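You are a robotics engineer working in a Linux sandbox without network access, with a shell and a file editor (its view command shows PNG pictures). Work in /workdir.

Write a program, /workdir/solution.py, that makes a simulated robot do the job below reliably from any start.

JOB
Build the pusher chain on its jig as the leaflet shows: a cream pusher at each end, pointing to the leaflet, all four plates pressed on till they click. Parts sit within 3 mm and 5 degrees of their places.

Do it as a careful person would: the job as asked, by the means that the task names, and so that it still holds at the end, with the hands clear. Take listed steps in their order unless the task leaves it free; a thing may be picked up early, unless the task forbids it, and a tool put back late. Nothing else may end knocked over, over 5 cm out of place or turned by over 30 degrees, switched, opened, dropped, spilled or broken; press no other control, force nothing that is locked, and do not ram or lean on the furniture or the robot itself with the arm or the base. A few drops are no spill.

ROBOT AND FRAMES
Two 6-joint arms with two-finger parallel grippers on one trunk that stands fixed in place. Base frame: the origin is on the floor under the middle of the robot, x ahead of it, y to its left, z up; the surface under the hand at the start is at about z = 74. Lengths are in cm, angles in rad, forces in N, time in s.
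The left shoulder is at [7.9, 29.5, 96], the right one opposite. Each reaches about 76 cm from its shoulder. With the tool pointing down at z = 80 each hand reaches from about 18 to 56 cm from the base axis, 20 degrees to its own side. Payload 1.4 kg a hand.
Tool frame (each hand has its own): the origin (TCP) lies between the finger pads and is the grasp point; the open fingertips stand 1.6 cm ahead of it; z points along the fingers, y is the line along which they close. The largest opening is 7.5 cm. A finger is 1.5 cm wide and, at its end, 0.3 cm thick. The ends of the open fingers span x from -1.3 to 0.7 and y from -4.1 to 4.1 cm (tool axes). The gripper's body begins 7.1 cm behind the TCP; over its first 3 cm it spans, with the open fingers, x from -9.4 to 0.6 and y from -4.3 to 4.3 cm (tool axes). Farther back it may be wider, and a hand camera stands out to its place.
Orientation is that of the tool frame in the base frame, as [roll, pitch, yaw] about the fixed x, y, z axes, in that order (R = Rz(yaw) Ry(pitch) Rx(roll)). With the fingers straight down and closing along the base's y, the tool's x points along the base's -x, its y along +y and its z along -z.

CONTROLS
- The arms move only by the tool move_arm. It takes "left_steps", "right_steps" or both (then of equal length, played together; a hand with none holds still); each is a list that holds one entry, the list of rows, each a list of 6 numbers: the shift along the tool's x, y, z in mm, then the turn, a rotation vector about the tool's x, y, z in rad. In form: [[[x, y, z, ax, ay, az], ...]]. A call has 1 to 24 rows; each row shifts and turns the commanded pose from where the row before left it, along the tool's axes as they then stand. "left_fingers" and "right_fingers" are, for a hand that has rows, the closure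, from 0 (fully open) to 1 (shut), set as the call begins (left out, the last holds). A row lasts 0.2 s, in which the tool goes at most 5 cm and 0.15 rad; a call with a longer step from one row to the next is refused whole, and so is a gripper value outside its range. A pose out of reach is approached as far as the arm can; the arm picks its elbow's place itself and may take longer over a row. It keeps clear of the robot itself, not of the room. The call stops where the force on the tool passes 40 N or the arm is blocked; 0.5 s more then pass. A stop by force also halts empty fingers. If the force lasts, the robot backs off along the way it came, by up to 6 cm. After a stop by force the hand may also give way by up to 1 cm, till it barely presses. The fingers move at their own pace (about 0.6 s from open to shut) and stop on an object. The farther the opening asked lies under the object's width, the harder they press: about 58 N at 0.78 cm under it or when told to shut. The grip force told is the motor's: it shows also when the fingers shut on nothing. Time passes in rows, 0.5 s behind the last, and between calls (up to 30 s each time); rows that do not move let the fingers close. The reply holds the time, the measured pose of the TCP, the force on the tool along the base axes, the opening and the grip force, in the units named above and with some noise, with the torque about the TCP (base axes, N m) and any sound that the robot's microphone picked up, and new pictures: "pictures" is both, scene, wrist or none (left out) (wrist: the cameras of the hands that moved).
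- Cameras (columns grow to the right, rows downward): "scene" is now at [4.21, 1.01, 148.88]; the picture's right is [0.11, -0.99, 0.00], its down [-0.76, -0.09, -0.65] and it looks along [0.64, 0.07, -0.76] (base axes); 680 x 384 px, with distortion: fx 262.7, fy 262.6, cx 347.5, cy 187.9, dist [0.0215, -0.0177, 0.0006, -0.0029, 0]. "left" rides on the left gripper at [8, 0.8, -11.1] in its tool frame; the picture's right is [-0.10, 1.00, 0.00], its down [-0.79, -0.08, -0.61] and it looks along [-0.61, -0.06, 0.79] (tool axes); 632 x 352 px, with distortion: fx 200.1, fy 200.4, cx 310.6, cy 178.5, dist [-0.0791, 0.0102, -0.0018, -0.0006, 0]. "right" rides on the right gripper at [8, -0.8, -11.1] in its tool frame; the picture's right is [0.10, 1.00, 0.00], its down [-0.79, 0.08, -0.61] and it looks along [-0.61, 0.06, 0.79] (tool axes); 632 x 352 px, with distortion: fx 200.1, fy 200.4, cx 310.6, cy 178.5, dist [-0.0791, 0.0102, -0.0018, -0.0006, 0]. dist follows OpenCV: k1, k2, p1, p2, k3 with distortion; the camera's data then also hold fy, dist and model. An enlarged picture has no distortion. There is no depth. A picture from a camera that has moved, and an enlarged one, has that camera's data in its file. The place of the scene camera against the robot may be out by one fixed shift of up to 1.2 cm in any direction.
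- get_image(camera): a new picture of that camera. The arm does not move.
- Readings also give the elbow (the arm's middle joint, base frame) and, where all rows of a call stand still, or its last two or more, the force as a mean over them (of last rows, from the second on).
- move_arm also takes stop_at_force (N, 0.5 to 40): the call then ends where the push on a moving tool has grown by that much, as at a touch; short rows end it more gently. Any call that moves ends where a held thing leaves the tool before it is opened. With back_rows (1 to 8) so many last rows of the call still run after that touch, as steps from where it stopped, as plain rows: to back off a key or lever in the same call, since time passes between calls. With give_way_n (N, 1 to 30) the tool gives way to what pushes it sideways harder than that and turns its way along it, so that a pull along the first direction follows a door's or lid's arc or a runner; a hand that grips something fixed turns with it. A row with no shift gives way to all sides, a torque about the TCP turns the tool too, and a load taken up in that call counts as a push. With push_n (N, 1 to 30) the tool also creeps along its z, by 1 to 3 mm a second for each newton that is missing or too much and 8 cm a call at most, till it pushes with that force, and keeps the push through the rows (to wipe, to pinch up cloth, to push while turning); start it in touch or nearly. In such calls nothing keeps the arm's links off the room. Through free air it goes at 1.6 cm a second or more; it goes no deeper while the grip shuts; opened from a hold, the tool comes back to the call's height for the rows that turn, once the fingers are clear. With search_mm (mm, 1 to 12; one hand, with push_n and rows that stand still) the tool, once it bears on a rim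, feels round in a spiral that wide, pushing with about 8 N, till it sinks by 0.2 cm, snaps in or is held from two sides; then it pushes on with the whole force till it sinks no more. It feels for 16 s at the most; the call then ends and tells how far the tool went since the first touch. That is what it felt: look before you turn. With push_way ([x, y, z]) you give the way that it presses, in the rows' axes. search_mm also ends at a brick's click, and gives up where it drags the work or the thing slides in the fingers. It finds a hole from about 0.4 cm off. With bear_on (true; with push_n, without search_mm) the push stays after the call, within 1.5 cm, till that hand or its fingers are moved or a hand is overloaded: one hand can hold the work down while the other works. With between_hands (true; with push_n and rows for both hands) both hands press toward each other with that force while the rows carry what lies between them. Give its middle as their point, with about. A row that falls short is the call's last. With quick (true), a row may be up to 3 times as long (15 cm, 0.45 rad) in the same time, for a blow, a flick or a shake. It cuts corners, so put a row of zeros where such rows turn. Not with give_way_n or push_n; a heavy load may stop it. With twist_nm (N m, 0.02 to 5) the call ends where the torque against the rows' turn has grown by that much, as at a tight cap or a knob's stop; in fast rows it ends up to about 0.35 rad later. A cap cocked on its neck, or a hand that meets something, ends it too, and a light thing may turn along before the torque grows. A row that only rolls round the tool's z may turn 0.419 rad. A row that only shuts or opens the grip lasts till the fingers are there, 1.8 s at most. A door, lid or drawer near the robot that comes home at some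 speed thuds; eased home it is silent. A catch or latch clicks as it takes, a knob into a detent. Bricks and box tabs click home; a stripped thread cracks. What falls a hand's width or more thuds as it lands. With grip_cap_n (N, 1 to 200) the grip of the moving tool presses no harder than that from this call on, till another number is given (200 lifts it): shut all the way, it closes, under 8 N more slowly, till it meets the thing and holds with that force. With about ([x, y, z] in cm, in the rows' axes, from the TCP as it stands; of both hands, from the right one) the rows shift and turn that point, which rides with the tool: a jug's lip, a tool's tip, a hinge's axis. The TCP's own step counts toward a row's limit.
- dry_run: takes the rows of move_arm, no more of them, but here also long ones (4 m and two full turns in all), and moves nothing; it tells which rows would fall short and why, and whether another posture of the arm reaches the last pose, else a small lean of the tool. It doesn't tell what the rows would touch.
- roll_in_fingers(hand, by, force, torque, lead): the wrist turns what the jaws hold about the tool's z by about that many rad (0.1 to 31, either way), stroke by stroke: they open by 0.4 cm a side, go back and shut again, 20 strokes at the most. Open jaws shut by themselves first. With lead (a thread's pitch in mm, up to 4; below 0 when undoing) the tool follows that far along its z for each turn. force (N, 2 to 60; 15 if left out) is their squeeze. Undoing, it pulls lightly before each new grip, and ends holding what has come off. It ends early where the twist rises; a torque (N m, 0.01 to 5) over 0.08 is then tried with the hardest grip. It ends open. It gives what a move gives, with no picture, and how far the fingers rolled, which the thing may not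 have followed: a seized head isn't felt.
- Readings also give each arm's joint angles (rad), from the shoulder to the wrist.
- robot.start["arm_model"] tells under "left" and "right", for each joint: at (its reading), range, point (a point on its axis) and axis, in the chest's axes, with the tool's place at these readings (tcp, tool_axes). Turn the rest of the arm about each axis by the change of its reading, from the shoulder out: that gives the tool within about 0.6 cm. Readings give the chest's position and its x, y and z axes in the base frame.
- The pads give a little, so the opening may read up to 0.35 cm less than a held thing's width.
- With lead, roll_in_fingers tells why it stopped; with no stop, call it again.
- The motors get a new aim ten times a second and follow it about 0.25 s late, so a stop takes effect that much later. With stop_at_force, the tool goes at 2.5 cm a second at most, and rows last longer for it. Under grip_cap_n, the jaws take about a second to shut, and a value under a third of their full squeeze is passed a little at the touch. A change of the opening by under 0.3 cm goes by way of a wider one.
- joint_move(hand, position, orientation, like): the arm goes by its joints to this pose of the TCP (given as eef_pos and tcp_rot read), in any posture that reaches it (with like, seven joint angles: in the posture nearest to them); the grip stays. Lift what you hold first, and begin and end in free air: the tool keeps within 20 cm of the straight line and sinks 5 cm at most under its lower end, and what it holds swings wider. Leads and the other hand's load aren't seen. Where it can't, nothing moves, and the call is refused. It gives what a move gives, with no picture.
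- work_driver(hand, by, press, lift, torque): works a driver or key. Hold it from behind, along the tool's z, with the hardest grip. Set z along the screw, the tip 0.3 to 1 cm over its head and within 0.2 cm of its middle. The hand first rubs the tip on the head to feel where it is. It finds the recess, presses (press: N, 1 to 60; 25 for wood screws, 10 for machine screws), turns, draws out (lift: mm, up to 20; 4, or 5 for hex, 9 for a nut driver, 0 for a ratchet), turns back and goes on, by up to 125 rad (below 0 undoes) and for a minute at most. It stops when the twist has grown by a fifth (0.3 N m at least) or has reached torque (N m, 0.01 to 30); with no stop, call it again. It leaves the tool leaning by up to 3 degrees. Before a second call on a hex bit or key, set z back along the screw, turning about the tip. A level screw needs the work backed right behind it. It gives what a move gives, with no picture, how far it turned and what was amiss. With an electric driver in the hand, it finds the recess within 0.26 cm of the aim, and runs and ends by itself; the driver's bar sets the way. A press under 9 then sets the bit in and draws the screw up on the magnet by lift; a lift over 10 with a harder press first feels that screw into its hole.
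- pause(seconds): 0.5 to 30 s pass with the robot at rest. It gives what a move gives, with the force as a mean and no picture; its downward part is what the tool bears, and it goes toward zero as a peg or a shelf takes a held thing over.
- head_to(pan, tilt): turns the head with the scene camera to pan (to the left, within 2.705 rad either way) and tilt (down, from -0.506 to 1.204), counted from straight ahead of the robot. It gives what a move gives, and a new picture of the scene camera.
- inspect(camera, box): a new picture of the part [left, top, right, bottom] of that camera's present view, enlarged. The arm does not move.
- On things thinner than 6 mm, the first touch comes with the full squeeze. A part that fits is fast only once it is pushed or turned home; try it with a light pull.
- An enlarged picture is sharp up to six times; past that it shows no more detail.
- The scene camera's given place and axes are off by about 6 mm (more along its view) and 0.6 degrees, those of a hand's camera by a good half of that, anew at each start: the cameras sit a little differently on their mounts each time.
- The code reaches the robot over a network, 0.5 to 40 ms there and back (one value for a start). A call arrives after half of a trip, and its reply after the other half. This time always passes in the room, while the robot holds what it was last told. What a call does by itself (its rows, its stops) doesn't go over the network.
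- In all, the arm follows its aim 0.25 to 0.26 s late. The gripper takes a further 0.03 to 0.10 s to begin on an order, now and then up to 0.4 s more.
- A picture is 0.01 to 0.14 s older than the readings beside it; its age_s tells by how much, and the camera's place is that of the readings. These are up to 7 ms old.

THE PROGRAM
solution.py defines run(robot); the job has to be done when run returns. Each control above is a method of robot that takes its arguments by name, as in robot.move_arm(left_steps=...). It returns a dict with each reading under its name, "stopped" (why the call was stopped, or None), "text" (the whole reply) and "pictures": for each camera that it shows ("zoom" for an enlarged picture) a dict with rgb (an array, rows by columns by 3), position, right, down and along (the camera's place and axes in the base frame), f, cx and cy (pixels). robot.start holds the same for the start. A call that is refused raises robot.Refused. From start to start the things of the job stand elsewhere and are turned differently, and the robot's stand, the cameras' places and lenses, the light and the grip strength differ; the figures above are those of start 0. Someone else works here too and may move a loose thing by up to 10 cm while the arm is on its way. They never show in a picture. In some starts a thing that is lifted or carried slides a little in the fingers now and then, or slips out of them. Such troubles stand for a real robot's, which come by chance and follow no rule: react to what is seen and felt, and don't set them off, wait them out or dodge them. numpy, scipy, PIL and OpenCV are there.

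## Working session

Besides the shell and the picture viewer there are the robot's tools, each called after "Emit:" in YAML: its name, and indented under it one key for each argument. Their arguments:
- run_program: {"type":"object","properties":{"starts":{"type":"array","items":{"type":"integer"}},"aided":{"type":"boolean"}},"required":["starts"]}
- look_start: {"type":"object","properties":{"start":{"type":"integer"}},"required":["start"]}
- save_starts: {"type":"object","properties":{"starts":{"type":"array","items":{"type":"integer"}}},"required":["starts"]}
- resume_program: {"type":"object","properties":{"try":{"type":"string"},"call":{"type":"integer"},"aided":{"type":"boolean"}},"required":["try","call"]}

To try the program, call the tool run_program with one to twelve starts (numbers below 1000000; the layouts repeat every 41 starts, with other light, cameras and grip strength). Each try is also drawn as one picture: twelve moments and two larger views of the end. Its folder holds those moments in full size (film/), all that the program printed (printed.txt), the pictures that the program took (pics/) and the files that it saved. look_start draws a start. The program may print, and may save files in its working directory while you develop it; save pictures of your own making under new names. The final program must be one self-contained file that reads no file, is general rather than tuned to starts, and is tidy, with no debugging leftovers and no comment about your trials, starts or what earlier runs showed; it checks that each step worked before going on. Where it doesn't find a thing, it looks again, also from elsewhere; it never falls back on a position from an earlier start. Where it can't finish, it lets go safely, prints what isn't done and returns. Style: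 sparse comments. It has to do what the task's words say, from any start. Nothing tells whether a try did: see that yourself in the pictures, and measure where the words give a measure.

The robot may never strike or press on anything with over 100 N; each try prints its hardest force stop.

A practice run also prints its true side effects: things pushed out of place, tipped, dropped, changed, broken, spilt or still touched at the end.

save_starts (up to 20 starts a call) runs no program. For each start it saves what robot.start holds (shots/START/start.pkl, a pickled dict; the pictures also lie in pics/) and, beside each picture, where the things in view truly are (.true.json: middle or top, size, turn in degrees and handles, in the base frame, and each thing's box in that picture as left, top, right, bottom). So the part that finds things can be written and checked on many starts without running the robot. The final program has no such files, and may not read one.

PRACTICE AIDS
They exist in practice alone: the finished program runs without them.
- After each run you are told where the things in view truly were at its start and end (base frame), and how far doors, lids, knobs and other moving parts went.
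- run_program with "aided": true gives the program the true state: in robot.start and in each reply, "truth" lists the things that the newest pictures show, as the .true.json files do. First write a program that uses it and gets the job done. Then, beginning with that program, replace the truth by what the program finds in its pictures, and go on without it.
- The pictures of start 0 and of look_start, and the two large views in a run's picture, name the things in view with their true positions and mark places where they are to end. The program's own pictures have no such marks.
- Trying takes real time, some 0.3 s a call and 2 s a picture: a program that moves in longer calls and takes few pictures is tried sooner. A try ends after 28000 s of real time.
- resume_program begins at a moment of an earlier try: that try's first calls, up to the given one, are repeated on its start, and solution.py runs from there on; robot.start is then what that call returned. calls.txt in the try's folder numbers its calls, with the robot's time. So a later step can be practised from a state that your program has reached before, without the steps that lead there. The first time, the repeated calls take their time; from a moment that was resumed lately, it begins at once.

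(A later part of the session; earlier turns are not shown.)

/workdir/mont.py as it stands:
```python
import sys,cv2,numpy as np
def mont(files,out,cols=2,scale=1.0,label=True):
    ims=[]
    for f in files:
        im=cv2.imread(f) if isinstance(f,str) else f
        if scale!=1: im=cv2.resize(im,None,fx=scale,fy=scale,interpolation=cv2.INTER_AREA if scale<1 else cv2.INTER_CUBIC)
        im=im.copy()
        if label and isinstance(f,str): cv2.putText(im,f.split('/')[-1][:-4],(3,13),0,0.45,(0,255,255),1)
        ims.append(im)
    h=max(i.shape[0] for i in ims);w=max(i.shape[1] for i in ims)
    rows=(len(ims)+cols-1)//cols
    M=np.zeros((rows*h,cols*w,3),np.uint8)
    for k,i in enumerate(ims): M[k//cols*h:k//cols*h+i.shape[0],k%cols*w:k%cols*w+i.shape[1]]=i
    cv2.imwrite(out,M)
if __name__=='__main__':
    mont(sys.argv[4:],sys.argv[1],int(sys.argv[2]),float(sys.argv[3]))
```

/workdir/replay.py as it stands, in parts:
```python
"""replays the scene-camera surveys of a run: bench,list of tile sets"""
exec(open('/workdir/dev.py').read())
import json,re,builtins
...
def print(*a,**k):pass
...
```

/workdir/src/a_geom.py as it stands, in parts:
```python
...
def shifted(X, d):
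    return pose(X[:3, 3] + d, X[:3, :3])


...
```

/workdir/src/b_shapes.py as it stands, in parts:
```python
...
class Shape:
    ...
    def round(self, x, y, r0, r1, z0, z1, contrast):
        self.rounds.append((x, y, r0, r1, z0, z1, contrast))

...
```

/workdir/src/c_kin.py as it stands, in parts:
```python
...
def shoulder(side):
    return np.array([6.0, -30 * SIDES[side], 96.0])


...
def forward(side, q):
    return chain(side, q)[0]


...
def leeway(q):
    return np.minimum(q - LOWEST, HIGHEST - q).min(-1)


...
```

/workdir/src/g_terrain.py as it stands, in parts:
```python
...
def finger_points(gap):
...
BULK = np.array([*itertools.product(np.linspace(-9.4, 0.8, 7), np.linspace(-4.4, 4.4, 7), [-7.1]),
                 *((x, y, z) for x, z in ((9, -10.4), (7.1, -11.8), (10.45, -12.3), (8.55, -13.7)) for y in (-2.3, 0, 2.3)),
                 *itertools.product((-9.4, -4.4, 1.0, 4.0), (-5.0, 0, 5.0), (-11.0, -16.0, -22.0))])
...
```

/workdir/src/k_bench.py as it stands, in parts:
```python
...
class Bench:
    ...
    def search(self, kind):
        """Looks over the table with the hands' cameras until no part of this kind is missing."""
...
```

```bash
cd /workdir; n=$(grep -n 'not where it was seen' runs/019_start47/log.txt | head -1 | cut -d: -f1); tail -n +$((n-3)) runs/019_start47/log.txt | grep -vE 'servo|part (inner|pin|pusher)|^ *$|link \[' | cut -c1-170 | head -120
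```

```text
   force 8 off [-0.75  1.44 -5.79] F [-0.94  0.56  8.78] snaps 1
[103] locate plain plate [0.98 0.97] ends 0.98 face 0.02 share 1.00 tilt 13.5 z 74.78 d [-2.22 -1.08  1.85  0.66 -0.   -0.01]
[104] locate plain plate [0.98 0.97] ends 0.98 face 0.02 share 1.00 tilt 13.5 z 74.78 d [-2.23 -1.07  1.88  0.59  0.02 -0.03]
Setback: one plain plate is not where it was seen
   pusher plate [0.94 0.88] next 0.52
   plain plate [0.94 0.88] next 0.48
  part plain plate [ 50.41 -19.53  74.59] tilt 14 score 0.88
[105] locate plain plate [0.99 0.58] ends 0.99 face 1.00 share 1.00 tilt 13.5 z 74.78 d [-2.71 -0.88  1.85  1.03  0.06  0.02]
[106] locate pusher plate [0.71] ends 0.62 face 1.00 share 1.00 tilt 0.3 z 74.15 d [-2.16 -1.08  1.27  0.1  -0.06 -0.37]
== plain plate [ 50.14 -19.62] right w5.4/5.4 pitch 39 to 3.6 cost 7.4
[107] locate plain plate [0.9] ends 0.88 face 1.00 share 1.00 tilt 13.8 z 74.78 d [-0.72  0.9   0.02  0.28 -0.35 -0.01]
shut gap 0.33 for 5.4 touches True miss [-22.34   0.8   -5.24   0.19   5.09  -0.5 ] F [-6.02 -3.6  11.92]
   AGAIN check
Setback: the plain plate is not rightly between the fingers
   pusher plate [0.94 0.88] next 0.55
   plain plate [0.94 0.8 ] next 0.32
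  part plain plate [ 50.2  -19.09  74.  ] tilt 1 score 0.80
[108] locate pusher plate [0.86] ends 0.79 face 0.60 share 0.91 tilt 10.9 z 74.54 d [-2.34 -1.33  0.38 -0.48  0.16  0.05]
[109] locate plain plate [0.9] ends 0.60 face 0.98 share 0.43 tilt 1.4 z 74.02 d [ 1.28 -1.05  0.26 -0.77  0.93 -0.76]
[110] locate plain plate [0.96] ends 0.90 face 0.92 share 0.99 tilt 0.0 z 74.15 d [-3.48  1.    1.3   0.09 -1.42  0.83]
[111] locate pusher plate [0.8] ends 0.75 face 1.00 share 1.00 tilt 0.7 z 74.14 d [-1.85  0.03  1.23  0.34 -0.64 -0.08]
[112] locate pusher plate [0.76] ends 0.71 face 1.00 share 1.00 tilt 10.2 z 74.50 d [ 1.55  1.43 -0.35  0.71 -1.26 -0.16]
== pusher plate [ 49.45 -10.87] right w1.2/1.2 pitch 16 to [ 44.55 -21.36  74.  ] cost 11.2
[113] locate pusher plate [0.88] ends 0.84 face 0.80 share 0.92 tilt 10.4 z 74.53 d [-1.74 -0.57  0.25 -0.4   0.48  0.21]
shut gap 1.26 for 1.2 touches False miss [ 0.51  0.28 -2.42  0.13 -0.22  0.15] F [ 3.85  0.76 -0.14]
[114] in hand 0.76 share 0.92 gap 1.26 d [ 0.07 -0.15 -2.54 -0.41  0.14  0.2 ]
[115] in hand 0.77 share 0.93 gap 1.26 d [-0.02  0.16  0.07  0.38 -0.18  0.07]
[116] locate plain plate [0.97] ends 0.92 face 0.82 share 0.99 tilt 0.1 z 74.16 d [ 0.09 -0.05  0.1  -0.01 -0.11 -0.  ]
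[117] locate pusher plate [0.79] ends 0.74 face 1.00 share 1.00 tilt 0.6 z 74.14 d [ 0.08 -0.06  0.01 -0.12  0.04 -0.  ]
[118] locate pusher plate [0.89] ends 0.85 face 1.00 share 1.00 tilt 0.6 z 74.14 d [-0.38  0.13  1.38  0.38 -0.43  0.39]
== plain plate [ 49.99 -19.1 ] right w1.8/1.8 pitch 8 to [34.45  4.11 74.  ] cost 8.5
[119] locate plain plate [0.95] ends 0.91 face 0.98 share 0.99 tilt 0.2 z 74.14 d [ 0.11 -0.43 -0.24 -0.17  0.1  -0.09]
shut gap 1.63 for 1.8 touches False miss [ 0.74  0.46  1.07  0.04 -0.26  0.01] F [-3.31 -1.21  3.16]
[120] in hand 0.96 share 0.80 gap 1.63 d [ 1.4   0.06  0.83 -0.08 -0.04 -0.16]
[121] in hand 0.84 share 0.80 gap 1.63 d [ 0.04  0.08 -0.02  0.28  0.24 -0.06]
[122] locate plain plate [0.98] ends 0.96 face 0.97 share 1.00 tilt 1.5 z 73.99 d [-0.14  0.01 -0.14  1.21 -0.96  0.22]
== plain plate [34.44  4.11] left w1.8/1.8 pitch 31 to 3.6 cost 7.2
[123] locate plain plate [0.97] ends 0.95 face 0.93 share 1.00 tilt 2.0 z 73.93 d [-0.5  -0.1  -0.56  0.1  -0.53 -0.11]
shut gap 1.63 for 1.8 touches True miss [-1.6   0.86  1.93  0.75  0.32  0.  ] F [-0.56 -0.58  5.43]
[124] in hand 0.98 share 0.70 gap 1.63 d [-0.23 -0.15  2.33 -0.6  -2.53  0.51]
[125] in hand 0.88 share 0.70 gap 1.63 d [-0.82 -0.07 -0.01 -0.29  1.94 -0.16]
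[126] jig 0.69 n 260 d [-0.51 -0.06  2.52  0.15  0.94 -0.07]
[127] in hand 0.92 share 0.70 gap 1.63 d [ 0.72 -0.03  0.15  0.2  -1.94  0.1 ]
[128] jig 0.70 n 256 d [ 0.6  -0.68 -0.7  -0.01  0.12 -0.02]
   trim 4 [ 0.06 -0.01  0.07]
  over: at [0.   0.01 4.42] rot [-0.03  0.   -0.07] F [-6.2  1.7  0.7] gap 1.63
press [ 90.  -37.5]
[129] jig 0.49 n 448 d [-2.34  0.76 -0.06 -0.12  0.1   0.3 ]
[130] examine 0.92 [-0.23 -0.72  1.52] rot [ 1.58 -0.   -0.12]
   HEARD snap
   force 4 off [ 1.64  0.79 -3.82] F [ 1.37 -1.16  5.22] snaps 1
   force 8 off [ 2.18 -0.2  -5.76] F [ 1.5  -1.22  8.51] snaps 1
   pusher plate [0.95 0.94] next 0.43
[131] locate pusher plate [0.85] ends 0.80 face 1.00 share 1.00 tilt 0.5 z 74.19 d [-3.51 -1.36  1.64  0.28 -0.02 -0.38]
[132] locate pusher plate [0.84] ends 0.83 face 1.00 share 0.97 tilt 0.7 z 74.16 d [-3.73 -1.04  1.83  0.49  0.29 -0.23]
== pusher plate [ 51.84 -23.32] right w1.2/1.2 pitch 30 to 10.8 cost 1.6
[133] locate pusher plate [0.79] ends 0.71 face 0.86 share 1.00 tilt 0.4 z 74.15 d [ 0.55  0.65 -0.42 -0.14 -0.04 -0.04]
shut gap 1.07 for 1.2 touches False miss [ 1.03  0.54  0.79  0.12  0.03 -0.05] F [3.49 1.05 0.04]
[134] in hand 0.70 share 0.81 gap 1.07 d [-0.48 -0.04 -0.11 -1.34 -0.51 -0.28]
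[135] in hand 0.76 share 0.79 gap 1.07 d [ 0.24  0.03 -0.37 -1.03 -0.41 -0.81]
[136] jig 0.50 n 442 d [-1.58 -0.53  2.4  -0.11  0.51 -0.  ]
[137] in hand 0.77 share 0.83 gap 1.07 d [-0.01  0.02 -0.17  0.94 -0.24  0.52]
[138] jig 0.51 n 444 d [ 0.23 -0.06 -0.46  0.02  0.14 -0.03]
   trim 13 [-0.35 -0.34 -0.  ]
  over: at [-0.34  0.36  7.63] rot [-0.03  0.47  0.01] F [ 2.8  0.3 -0.7] gap 1.07
press [ 90. -30.]
[139] jig 0.54 n 352 d [ 0.64  0.49  0.06 -0.19  0.09 -0.02]
[140] examine 0.75 [ 0.66 -0.9   2.77] rot [-1.35 -0.17 -0.71]
   HEARD snap
   force 4 off [-0.73 -0.77 -1.71] F [-1.69 -1.01  3.22] snaps 1
   force 8 off [-0.75 -1.02 -3.02] F [0.16 0.01 9.59] snaps 1
[141] locate pusher plate [0.76] ends 0.65 face 1.00 share 1.00 tilt 0.8 z 74.15 d [-1.89  2.58 -0.17 -0.3   0.39  0.25]
== pusher plate [ 44.16 -21.24] right w1.2/1.2 pitch 1 to [ 38.85 -21.    74.  ] cost 3.9
[142] locate pusher plate [0.84] ends 0.77 face 0.83 share 0.93 tilt 0.4 z 74.12 d [ 2.51 -1.25 -0.26 -0.36 -0.3  -0.24]
shut gap 1.07 for 1.2 touches False miss [ 0.91 -0.23  0.37 -0.1  -0.26  0.07] F [-0.27  0.04  1.28]
[143] in hand 0.85 share 0.79 gap 1.07 d [-0.    0.12  0.79  0.08  0.39 -0.06]
[144] in hand 0.88 share 0.78 gap 1.07 d [ 0.08 -0.06 -0.11 -0.22 -0.23 -0.11]
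[145] locate pusher plate [0.84] ends 0.81 face 1.00 share 1.00 tilt 0.8 z 74.19 d [-1.58  2.56  1.93  0.2   0.79  0.17]
== pusher plate [ 38.7  -20.75] left w1.2/1.2 pitch 37 to -10.8 cost 2.2
[146] locate pusher plate [0.69] ends 0.59 face 0.93 share 1.00 tilt 0.6 z 74.15 d [-0.04 -0.63 -0.44 -0.05 -0.18  0.17]
shut gap 1.26 for 1.2 touches False miss [-0.61  0.33 -2.54 -0.02 -0.1   0.07] F [ 2.19 -2.7  -0.18]
[147] in hand 0.63 share 0.89 gap 1.26 d [-3.37  0.16 -2.07  0.55  0.18 -0.04]
[148] in hand 0.83 share 0.82 gap 1.26 d [-1.39  0.36 -5.37  0.16 18.73  1.35]
[149] jig 0.51 n 399 d [-1.23 -0.31  1.95 -0.1   0.73 -0.17]
[150] in hand 0.67 share 0.96 gap 1.26 d [ -0.51  -0.14   5.7   -0.74 -18.43  -1.67]
[151] jig 0.21 n 406 d [ 1.04 -0.09 -0.12  0.48 -0.01 -0.18]
   AGAIN sight_both
[152] in hand 0.63 share 0.89 gap 1.26 d [-0.15 -0.14  0.27  0.51  0.07  0.37]
[153] jig 0.21 n 406 d [ 1.01  0.   -0.13  0.51 -0.01 -0.2 ]
NOT SEATED
Setback: the hand's camera does not make out the jig
   pusher plate [0.94 0.87] next 0.44
[154] locate pusher plate [0.84] ends 0.79 face 1.00 share 1.00 tilt 0.9 z 74.25 d [-4.39  2.77  2.49  0.54  0.63  0.16]
== pusher plate [ 38.67 -20.83] left w1.2/1.2 pitch 29 to -10.8 cost 3.7
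[155] locate pusher plate [0.71] ends 0.64 face 1.00 share 1.00 tilt 0.5 z 74.18 d [-1.36 -1.13 -0.65 -0.2  -0.34  0.07]
shut gap 1.07 for 1.2 touches False miss [ 1.08 -1.41  0.27 -0.6  -0.51  0.1 ] F [ 2.39 -5.14  0.5 ]
[156] in hand 0.72 share 0.81 gap 1.07 d [ 1.29 -0.01 -0.68  0.13  0.87 -0.07]
[157] in hand 0.69 share 0.81 gap 1.07 d [-0.04  0.05  0.16  0.87 -0.03  0.62]
[158] jig 0.58 n 392 d [-1.06  0.3   1.2  -0.1   0.59 -0.1 ]
[159] in hand 0.72 share 0.80 gap 1.07 d [ 0.16  0.07 -0.28  0.21 -0.49  0.01]
[160] jig 0.59 n 375 d [-0.37 -0.68 -0.12 -0.11  0.11 -0.05]
   trim 15 [ 0.12 -0.16  0.12]
  over: at [-0.16 -0.11  7.73] rot [ 0.14  0.29 -0.12] F [ 1.2  0.3 -1.4] gap 1.07
press [180.  15.]
[161] jig 0.60 n 173 d [2.62 0.23 0.7  0.04 0.26 0.1 ]
[162] examine 0.87 [-0.63  0.46  0.42] rot [-1.23  1.22  1.19]
   HEARD snap
   force 4 off [ 0.71 -0.41 -2.76] F [ 3.17 -0.49  6.24] snaps 1
   force 8 off [ 0.18 -1.65 -4.82] F [-1.1  -0.05  8.19] snaps 1
The chain is built, and all four plates have clicked.
```

```bash
cd /workdir/runs/019_start47; python ../../mont.py /tmp/m.png 3 0.8 v103.jpg v105.jpg v147.jpg v148.jpg v149.jpg v150.jpg v151.jpg v152.jpg v156.jpg
```

```text
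(no output)
```

View /tmp/m.png

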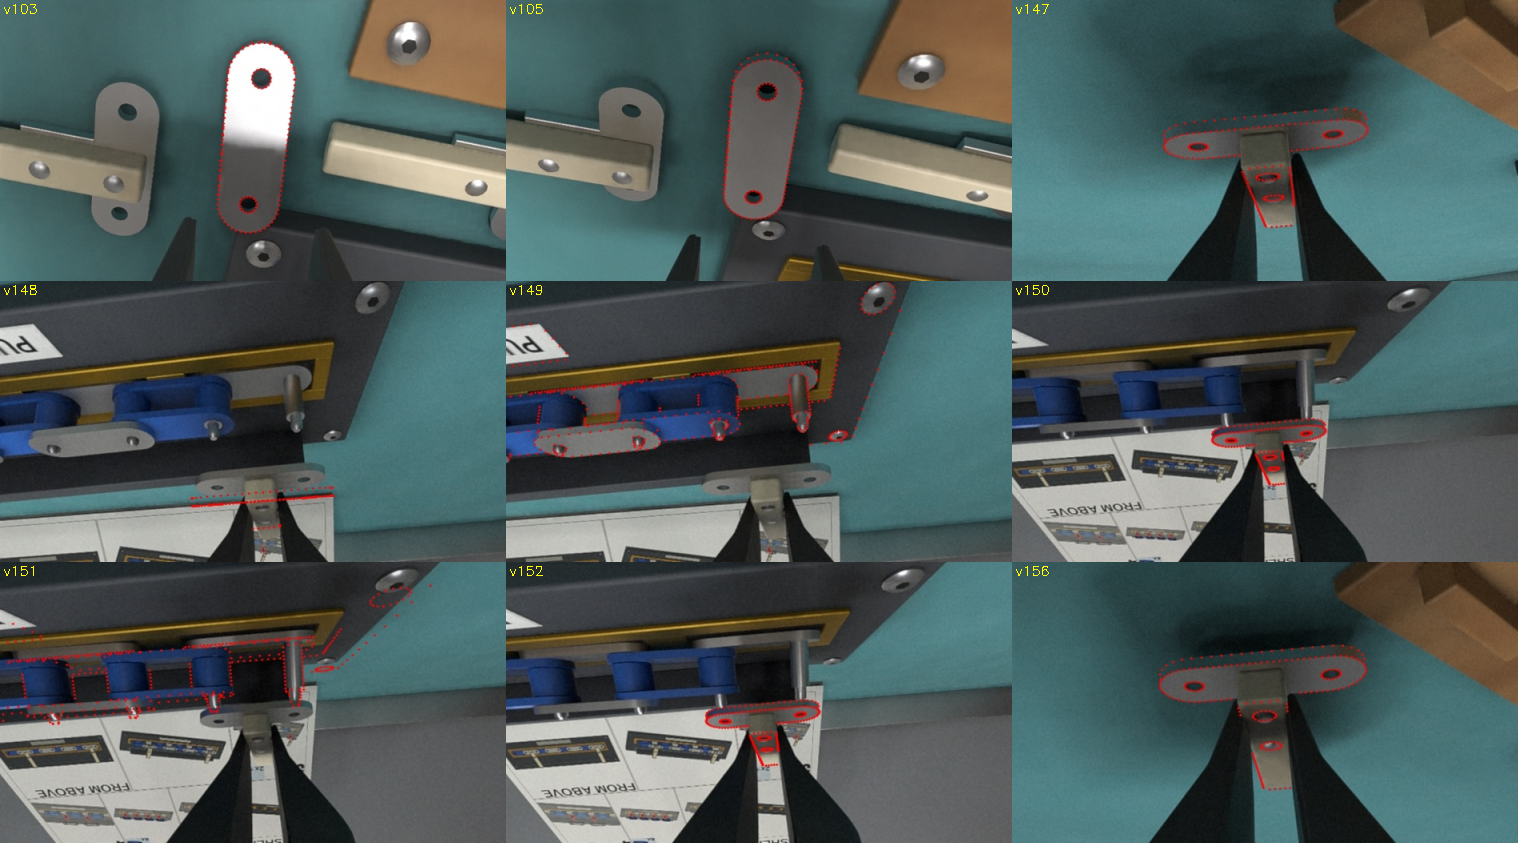

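```bash
cd /workdir; n=$(grep -n 'blocked' runs/019_start27/log.txt | head -1 | cut -d: -f1); tail -n +$((n-12)) runs/019_start27/log.txt | grep -vE 'servo|part (inner|pin|pusher)|^ *$|link \[|pusher plate \[0|plain plate \[0.* next' | cut -c1-170 | head -56; echo; n=$(grep -n 'blocked' runs/019_start22/log.txt | head -1 | cut -d: -f1); tail -n +$((n-8)) runs/019_start22/log.txt | grep -vE 'servo|part (inner|pin|pusher)|^ *$|link \[' | cut -c1-170 | head -16; grep -B3 'not where' runs/019_start2[09]/log.txt | cut -c1-190
```

```text
[100] examine 0.96 [-0.44  0.2   1.12] rot [ 0.52 -0.07 -0.08]
   HEARD snap
   force 4 off [ 0.09 -0.18 -2.93] F [-1.45 -0.11  5.27] snaps 1
   force 8 off [ 0.1   0.09 -3.86] F [-0.69 -0.26  9.93] snaps 1
[101] locate plain plate [0.99 0.45] ends 0.99 face 1.00 share 1.00 tilt 0.3 z 73.89 d [-1.35  1.55 -1.66  1.56  0.27  0.58]
== plain plate [35.93 10.72] left w5.4/5.4 pitch 45 to [40.63 16.4  74.  ] cost 8.6
[102] locate plain plate [0.96] ends 0.96 face 1.00 share 1.00 tilt 0.2 z 73.90 d [ 0.77 -0.2   0.04 -0.19 -0.29  0.12]
blocked [-0.16 -0.03  3.27]
Setback: the fingers do not get round the plain plate
  part plain plate [36.06 10.56 74.07] tilt 1 score 0.90
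[103] locate plain plate [0.99 0.43] ends 0.98 face 1.00 share 1.00 tilt 0.6 z 73.96 d [-0.07 -1.89 -1.08  0.85  0.52  0.6 ]
Setback: no hand can get at one plain plate
  part plain plate [36.06 10.56 74.07] tilt 1 score 0.81
[104] locate plain plate [0.99 0.41] ends 0.97 face 1.00 share 1.00 tilt 0.6 z 73.95 d [ 0.25 -1.68 -1.13  0.87  0.45  0.49]
Setback: no hand can get at one plain plate
  part plain plate [36.06 10.56 74.06] tilt 1 score 0.73
[105] locate plain plate [0.99 0.43] ends 0.99 face 1.00 share 1.00 tilt 0.3 z 73.87 d [-1.31  1.95 -1.9   1.59  0.28  0.6 ]
== plain plate [35.93 10.75] left w5.4/5.4 pitch 45 to [38.95 16.66 74.  ] cost 13.7
[106] locate plain plate [0.97] ends 0.96 face 1.00 share 1.00 tilt 0.5 z 73.83 d [-0.48  0.31 -0.37  0.16  0.07  0.26]
shut gap 0.0 for 5.4 touches True miss [  8.08 -27.43   2.93  -5.39  -1.45  -1.96] F [-11.35   0.33  18.12]
   AGAIN check
Setback: the plain plate is not rightly between the fingers
  part plain plate [35.66 11.41 74.41] tilt 9 score 0.64
[107] locate plain plate [0.97 0.97] ends 0.97 face 1.00 share 1.00 tilt 0.5 z 74.07 d [ 2.39 -0.95 -3.39 -9.   -2.49 -4.86]
== plain plate [35.9  11.31] right w5.4/5.4 pitch 23 to -3.6 cost 9.5
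[108] locate plain plate [0.98] ends 0.95 face 1.00 share 1.00 tilt 0.1 z 74.01 d [ 0.22 -1.04 -0.65 -0.17  0.54 -0.13]
shut gap 5.09 for 5.4 touches True miss [-0.7   1.21  1.33  0.11 -0.19  0.19] F [-2.23 -1.57  6.69]
[109] in hand 0.97 share 0.90 gap 5.09 d [1.07 0.04 2.01 0.15 0.19 0.35]
[110] in hand 0.95 share 0.90 gap 5.09 d [ 0.08  0.05 -0.06  0.12 -0.11  0.07]
[111] jig 0.49 n 556 d [ 1.02 -1.3   0.46 -0.32  0.4  -0.05]
[112] in hand 0.98 share 0.90 gap 5.09 d [-0.02 -0.    0.01  0.07 -0.11  0.07]
[113] jig 0.48 n 547 d [-1.02 -1.12 -1.94 -0.23  0.12 -0.08]
   trim 5 [-0.15  0.1  -0.06]
  over: at [0.09 0.16 7.48] rot [-0.34  0.03  0.07] F [-1.3 -0.6 -0.3] gap 5.09
press [180.   -7.5]
[114] jig 0.59 n 246 d [0.41 2.33 0.76 0.26 0.04 0.19]
[115] examine 0.94 [0.89 0.16 4.09] rot [ 0.2  -0.3  -0.42]
   HEARD snap
   force 4 off [-1.87 -0.22 -1.09] F [1.93 1.3  6.38] snaps 1
   force 8 off [-1.68 -0.4  -1.91] F [-2.85 -2.98  8.92] snaps 1
== pusher plate [ 34.06 -23.35] right w1.2/1.2 pitch 1 to 10.8 cost 0.0
shut gap 1.1 for 1.2 touches False miss [-0.11 -0.    0.07 -0.45  0.42  0.23] F [1.07 0.15 2.05]
[118] in hand 0.86 share 0.79 gap 1.1 d [ 0.09 -0.08 -0.13 -0.55  0.34 -0.48]
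[119] in hand 0.92 share 0.76 gap 1.1 d [ 0.22  0.01 -0.24 -0.01 -0.94 -0.03]
[120] jig 0.60 n 425 d [ 1.11  0.1   1.29  0.38 -0.03  0.23]
[121] in hand 0.93 share 0.80 gap 1.1 d [-0.   -0.    0.07  0.08 -0.01  0.09]
[122] jig 0.60 n 408 d [-1.22 -0.5  -0.23  0.07  0.07 -0.09]
   trim 13 [-0.22 -0.09  0.01]
  over: at [-0.09  0.22  7.9 ] rot [ 0.06  0.3  -0.01] F [ 1.7  0.6 -0.4] gap 1.1
press [90.  0.]
[123] jig 0.63 n 348 d [-0.32  0.17  0.12  0.03  0.08  0.02]
[124] examine 0.89 [0.14 0.34 1.58] rot [-1.16  0.13  0.28]
   HEARD snap
   force 4 off [ 0.4   0.86 -2.51] F [-1.51 -0.45  4.64] snaps 1
   force 8 off [ 0.52  1.03 -3.02] F [-1.62 -0.1   9.29] snaps 1
== pusher plate [ 21.64 -11.95] right w1.2/1.2 pitch 6 to [32.32 17.86 74.  ] cost 2.4

   force 8 off [-0.17  1.38 -2.79] F [-0.39  0.15  8.99] snaps 1
[113] locate plain plate [0.99 0.98] ends 0.98 face 1.00 share 1.00 tilt 3.2 z 74.05 d [-2.19 -1.09 -1.6   0.98 -1.56  1.52]
== plain plate [ 20.19 -21.76] right w1.8/1.8 pitch 25 to 3.6 cost 3.9
[114] locate plain plate [0.97] ends 0.96 face 1.00 share 1.00 tilt 3.1 z 74.07 d [-0.08 -0.76  0.2   0.14  0.15 -0.01]
blocked [-0.72 -0.6   3.44]
Setback: the fingers do not get round the plain plate
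   pusher plate [0.95 0.94] next 0.45
   plain plate [0.96 0.87] next 0.58
  part plain plate [ 20.41 -21.65  74.21] tilt 4 score 0.87
[115] locate plain plate [0.98 0.97] ends 0.97 face 0.77 share 1.00 tilt 2.3 z 74.03 d [-1.85 -1.23 -1.72  1.68 -1.82  1.32]
== plain plate [ 20.22 -21.78] right w1.8/1.8 pitch 24 to 3.6 cost 4.2
[116] locate plain plate [0.95] ends 0.94 face 0.62 share 1.00 tilt 1.4 z 74.04 d [-0.86 -0.39  0.02  0.78  0.71  0.01]
shut gap 1.64 for 1.8 touches True miss [-2.   -0.11  0.45 -0.4   0.81 -0.36] F [-0.41 -0.37  5.1 ]
[117] in hand 0.85 share 0.51 gap 1.64 d [-1.76 -0.07  1.17 -0.85 -1.35  0.81]
[118] in hand 0.91 share 0.51 gap 1.64 d [-0.16 -0.03  0.24 -0.12  0.03 -0.1 ]
[119] jig 0.64 n 196 d [ 0.   -0.26 -0.39 -0.19  0.35 -0.02]
runs/019_start20/log.txt-   servo 3 [-0.43  0.42  0.79 -0.15  0.23  0.27]
runs/019_start20/log.txt-[92] locate plain plate [0.85] ends 0.88 face 0.25 share 1.00 tilt 0.7 z 73.97 d [ 0.01 -0.06  0.64 -0.13 -0.22 -0.01]
runs/019_start20/log.txt-[93] locate plain plate [0.85] ends 0.90 face 0.25 share 1.00 tilt 0.5 z 73.97 d [-0.01 -0.07  0.6  -0.29 -0.25 -0.02]
runs/019_start20/log.txt:Setback: one plain plate is not where it was seen
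--
runs/019_start29/log.txt-  part plain plate [39.88 13.69 75.1 ] tilt 12 score 0.93
runs/019_start29/log.txt-[1] locate plain plate [0.98] ends 0.98 face 0.17 share 1.00 tilt 1.6 z 75.58 d [-1.43 -0.13  0.86 -1.22 -0.67 -0.11]
runs/019_start29/log.txt-[2] locate plain plate [0.98] ends 0.98 face 0.17 share 1.00 tilt 1.7 z 75.59 d [-1.41 -0.14  0.96 -1.27 -0.79 -0.1 ]
runs/019_start29/log.txt:Setback: one plain plate is not where it was seen
--
runs/019_start29/log.txt-   servo 3 [-0.5   0.69 -1.41  0.16  0.    0.13]
runs/019_start29/log.txt-[84] locate plain plate [0.91] ends 0.94 face 0.33 share 1.00 tilt 11.6 z 75.12 d [-0.27 -0.06 -0.36 -0.86 -1.07  0.19]
runs/019_start29/log.txt-[85] locate plain plate [0.91] ends 0.94 face 0.33 share 1.00 tilt 11.6 z 75.12 d [-0.19  0.09 -0.32 -0.68 -0.87  0.16]
runs/019_start29/log.txt:Setback: one plain plate is not where it was seen
```

```bash
cd /workdir/runs; python ../mont.py /tmp/m.png 3 0.8 019_start27/v101.jpg 019_start27/v102.jpg 019_start27/v106.jpg 019_start27/v108.jpg 019_start20/v092.jpg 019_start29/v001.jpg 019_start29/v084.jpg 019_start22/v114.jpg 019_start22/v116.jpg
```

```text
(no output)
```

View /tmp/m.png

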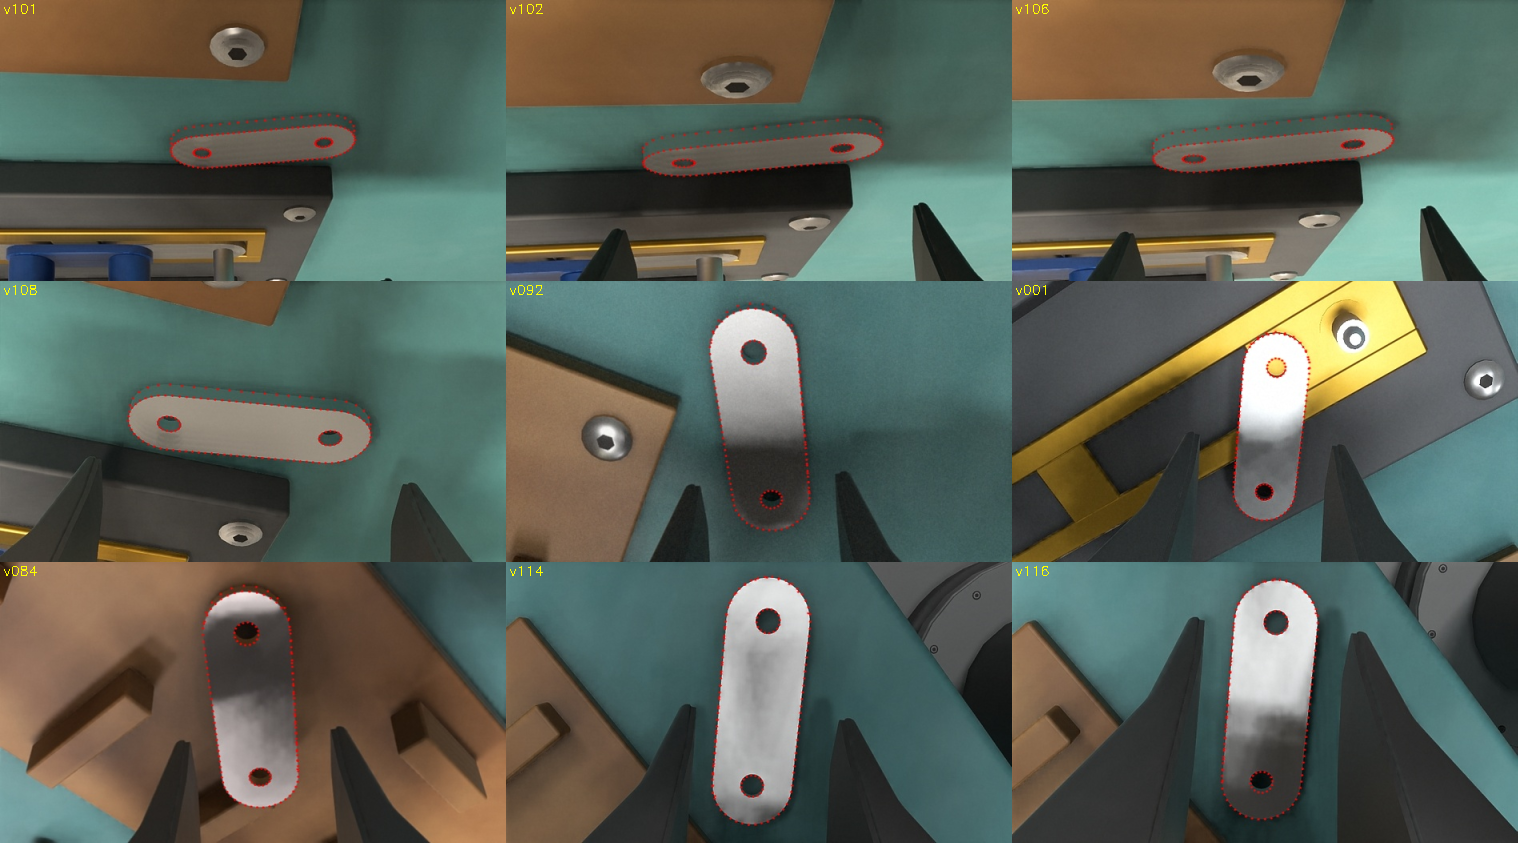

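```bash
cd /workdir/runs; grep -H 'locate plain plate' 01[789]_*/log.txt | python -c "
import sys,re
for l in sys.stdin:
    m=re.search(r'(\S+)/log.txt:\[(\d+)\] locate plain plate \[([^\]]*)\] ends (\S+) face (\S+) share (\S+)',l)
    if not m: continue
    s=max(map(float,m[3].split()));e,f,sh=map(float,m.groups()[3:])
    if (f<0.6 and s>0.5) or 0.45<s<0.8: print(m[1],m[2],s,e,f,sh)
"
```

```text
017_start1 93 0.68 0.76 1.0 1.0
017_start1 94 0.61 0.35 0.03 1.0
017_start1 95 0.6 0.32 0.33 1.0
017_start10 111 0.93 0.9 0.42 1.0
017_start10 121 0.91 0.97 0.25 1.0
017_start10 122 0.91 0.96 0.25 1.0
017_start11 63 0.73 0.33 0.7 0.81
017_start11 111 0.76 0.8 1.0 1.0
017_start11 112 0.78 0.73 1.0 1.0
017_start11 115 0.79 0.84 1.0 1.0
017_start13 105 0.94 0.93 0.55 1.0
017_start2 104 0.9 0.93 0.48 1.0
017_start9 5 0.96 0.96 0.52 1.0
018_start1 106 0.73 0.78 0.88 1.0
018_start11 95 0.77 0.8 1.0 1.0
018_start11 96 0.77 0.71 1.0 1.0
018_start11 109 0.79 0.84 1.0 1.0
018_start13 97 0.94 0.93 0.55 1.0
018_start19 93 0.99 0.99 0.55 1.0
018_start19 95 0.99 0.98 0.58 1.0
018_start6 124 0.94 0.96 0.33 1.0
018_start6 125 0.94 0.96 0.35 1.0
019_start20 91 0.99 0.99 0.47 1.0
019_start20 92 0.85 0.88 0.25 1.0
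019_start20 93 0.85 0.9 0.25 1.0
019_start24 93 0.9 0.86 0.55 1.0
019_start26 82 0.91 0.9 0.47 1.0
019_start28 106 0.89 0.87 0.43 1.0
019_start29 1 0.98 0.98 0.17 1.0
019_start29 2 0.98 0.98 0.17 1.0
019_start29 84 0.91 0.94 0.33 1.0
019_start29 85 0.91 0.94 0.33 1.0
019_start29 86 0.9 0.91 0.58 1.0
019_start47 103 0.98 0.98 0.02 1.0
019_start47 104 0.98 0.98 0.02 1.0
```

```bash
cd /workdir/runs; sed -n 225,240p 018_start52/log.txt | cut -c1-170; ls 018_start52/pics | wc -l; python - <<'EOF'
import glob,os,json
for run,vs in (('018_start52',None),('019_start27',None)):
    L=open(f'/workdir/runs/{run}/calls.txt').read().splitlines()
    # find bursts of 9 inspects (surveys)
    k=[i for i in range(len(L)-9) if all('inspect' in l for l in L[i:i+9]) and 'inspect' not in L[i-1]]
    print(run,k)
    i=k[3] if run.endswith('52') else k[2]
    print('\n'.join(L[i-26:i+1]))
EOF
```

```text
   servo 1 [ 0.81  0.53  0.92  0.03 -0.01 -0.08]
[63] locate inner link [0.78] ends 0.64 face 1.00 share 1.00 tilt 0.2 z 74.09 d [-0.76  1.84  0.93  0.23 -0.03  0.47]
== inner link [39.53 -9.12] left w5.4/5.4 pitch 22 to 0.0 cost 2.5
   servo 4 [-0.12 -0.43 -2.89  0.13  0.27 -0.08]
   servo 3 [-0.57  0.75  0.8   0.13  0.16 -0.03]
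[64] locate inner link [0.78] ends 0.64 face 1.00 share 1.00 tilt 0.3 z 74.08 d [-1.03 -0.75 -0.15  0.05  0.13 -0.27]
   servo 7 [ 0.65  0.3  -0.01 -0.17 -0.2   0.05]
   servo 4 [-0.33  1.19 -0.82 -0.06 -0.02  0.41]
shut gap 5.12 for 5.4 touches False miss [ 0.21 -1.2   0.62  0.05  0.07 -0.42] F [ 0.4  -0.46 -0.01]
[65] in hand 0.78 share 0.87 gap 5.12 d [ 1.56 -0.06  0.36  0.01  0.06 -0.26]
   servo 3 [-0.51  0.41  1.07 -0.13 -0.09  0.23]
[66] in hand 0.80 share 0.87 gap 5.12 d [ 0.28 -0.01 -0.5  -0.28  0.75 -0.21]
[67] jig 0.63 n 603 d [-0.32  0.36  1.65  0.23  0.48  0.14]
STOP stopped in row 1 (left hand): the held thing left the tool; the commanded pose is now the measured one [0.35 1.14 0.8  0.89 1.7  0.29] []
NOT SEATED
Setback: the left arm fell short: stopped in row 1 (left hand): the held thing left the tool; the commanded pose is now the measured one
644
018_start52 [5, 79, 351, 514, 530, 546, 1009, 1311, 1428]
489 697.4 s move_arm
490 698.2 s move_arm
491 698.9 s move_arm
492 699.8 s move_arm
493 700.6 s move_arm
494 701.3 s move_arm
495 702.0 s move_arm
496 702.8 s move_arm
497 703.5 s move_arm
498 705.0 s move_arm
499 706.8 s move_arm
500 706.8 s inspect
501 711.1 s move_arm
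502 711.8 s move_arm
503 712.6 s move_arm
504 713.4 s move_arm
505 714.1 s move_arm
506 714.1 s inspect
507 716.0 s move_arm
508 716.7 s move_arm
509 717.4 s move_arm
510 718.5 s move_arm
511 720.0 s move_arm
512 721.8 s move_arm
513 727.2 s move_arm
514 729.6 s move_arm
515 729.6 s inspect
019_start27 [7, 79, 145, 274, 398, 669, 760, 775, 790, 821, 881]
120 262.2 s move_arm
121 262.9 s move_arm
122 263.8 s move_arm
123 264.5 s move_arm
124 264.6 s inspect
125 265.8 s move_arm
126 266.5 s move_arm
127 267.2 s move_arm
128 267.9 s move_arm
129 268.7 s move_arm
130 269.4 s move_arm
131 270.1 s move_arm
132 271.1 s move_arm
133 271.9 s move_arm
134 272.6 s move_arm
135 273.3 s move_arm
136 274.1 s move_arm
137 274.8 s move_arm
138 276.3 s move_arm
139 278.0 s move_arm
140 278.1 s inspect
141 280.1 s move_arm
142 281.4 s move_arm
143 283.1 s move_arm
144 288.6 s move_arm
145 290.3 s move_arm
146 290.3 s inspect
```

```bash
cd /workdir; cat > /tmp/bm3.py <<'EOF'
exec(open('/workdir/dev.py').read())
import builtins;print=builtins.print
from scipy.optimize import least_squares
rows,free=pickle.load(open('/tmp/bm.pkl','rb'))
B=np.array([shifted(forward(s,q1),(min(sh,1.1),0,0)) for s,q0,q1,_,sh in rows]);side=np.array([r[0] for r in rows])
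S=np.array([shoulder(s) for s in side])
def W(B,pts):return pts@B[:,:3,:3].swapaxes(1,2)+B[:,None,:3,3]
pts=np.r_[BULK,finger_points(7.5)[::3]];print(len(pts))
P=W(B,pts)
def gaps(p):
    a,b,c,r=p
    box=np.stack([P[...,0]-a,np.abs(P[...,1])-b,P[...,2]-c],-1).max(-1).min(1)
    col=(np.linalg.norm(P[...,:2]-S[:,None,:2],axis=-1)-r).min(1)
    return box,col
r=least_squares(lambda p:np.minimum(*gaps(p)),[16.3,42,86.5,6],loss='soft_l1',f_scale=.3);print(r.x)
for p in (r.x,[16.3,42,86.5,6.5],[16.3,43.5,86.5,6.5]):
    box,col=gaps(p);g=np.minimum(box,col);print(p,np.percentile(g,[1,10,50,90,97,99,100]).round(1),(col<box).sum())
box,col=gaps(r.x);g=np.minimum(box,col)
lens=np.linalg.norm((B@(10.4,0,-12.5,1))[:,:2]-S[:,:2],axis=1)
for k in np.argsort(-g)[:14]:print(side[k],B[k,:3,3].round(1),'box',box[k].round(1),'col',col[k].round(1),'lens',lens[k].round(1),'q',rows[k][2].round(2))
m=(box>0.7)&(lens>9.5)&(np.array([leeway(r[2]) for r in rows])>.05);print(m.sum(),np.sort(box[m]).round(1)[::4]); print(np.sort(col[m]).round(1)[::4])
EOF
python /tmp/bm3.py
```

```text
261
[16.395 43.559 85.802  4.31 ]
[16.395 43.559 85.802  4.31 ] [-2.2 -0.8  0.   0.4  1.1  2.2  3.1] 103
[16.3, 42, 86.5, 6.5] [-3.6 -1.4 -0.1  0.5  1.   1.4  2.3] 180
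[16.3, 43.5, 86.5, 6.5] [-3.6 -1.4 -0.1  0.4  0.7  0.9  1.4] 179
left [21.4 29.4 90.9] box 3.6 col 3.1 lens 20.7 q [ 0.59 -0.52  2.54  1.16  1.78 -1.56]
left [20.7 21.  90.4] box 3.0 col 2.9 lens 24.4 q [ 0.24 -0.55  2.54  1.12  1.49  1.99]
left [19.3 26.5 90.3] box 2.9 col 2.9 lens 16.2 q [ 0.09 -0.58  2.52  1.15  1.18 -1.36]
right [ 16.  -22.1  90.3] box 2.8 col 3.3 lens 20.1 q [ 0.89 -0.49  2.48  1.3   1.95  1.88]
left [22.8 35.4 90.4] box 2.9 col 2.6 lens 21.7 q [ 0.3  -0.61  2.66  1.03  1.93 -1.75]
left [18.9 25.4 90.1] box 3.0 col 2.5 lens 13.6 q [ 0.83 -0.57  2.57  1.13  2.19  1.37]
right [ 17.5 -33.3  91. ] box 3.0 col 2.4 lens 9.6 q [-1.08 -0.17  2.47  1.23  1.21  0.44]
right [ 17.5 -25.6  89.8] box 2.3 col 2.4 lens 12.7 q [ 0.85 -0.4   2.51  1.14  1.68 -0.79]
left [26.  38.6 90.1] box 6.0 col 2.3 lens 6.7 q [-0.38 -0.53  2.57  0.6   1.63  0.06]
left [18.6 25.7 89.8] box 2.3 col 2.8 lens 17.1 q [ 0.52 -0.59  2.55  1.14  1.44 -1.29]
left [21.5 33.2 90.6] box 4.0 col 2.3 lens 21.1 q [-0.99 -0.32  2.55  1.17  1.16  1.46]
left [17.5 24.3 91.5] box 4.0 col 2.3 lens 14.4 q [ 0.61 -0.6   2.48  1.19  1.42 -1.05]
left [18.6 29.6 91.8] box 4.4 col 2.3 lens 16.6 q [ 0.46 -0.59  2.49  1.26  1.61 -1.22]
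right [ 18.6 -31.7  91.4] box 3.9 col 2.2 lens 15.2 q [ 0.48 -0.48  2.51  1.23  1.77 -1.02]
71 [0.7 0.7 0.8 0.8 0.8 0.9 1.  1.1 1.1 1.2 1.3 1.7 2.2 2.6 2.9 3.  3.6 4.1]
[-3.3 -0.8  0.2  1.3  2.   2.2  2.3  2.6  2.9  3.2  6.8  8.3  9.8 11.6 12.1 13.  16.7 26.1]
```

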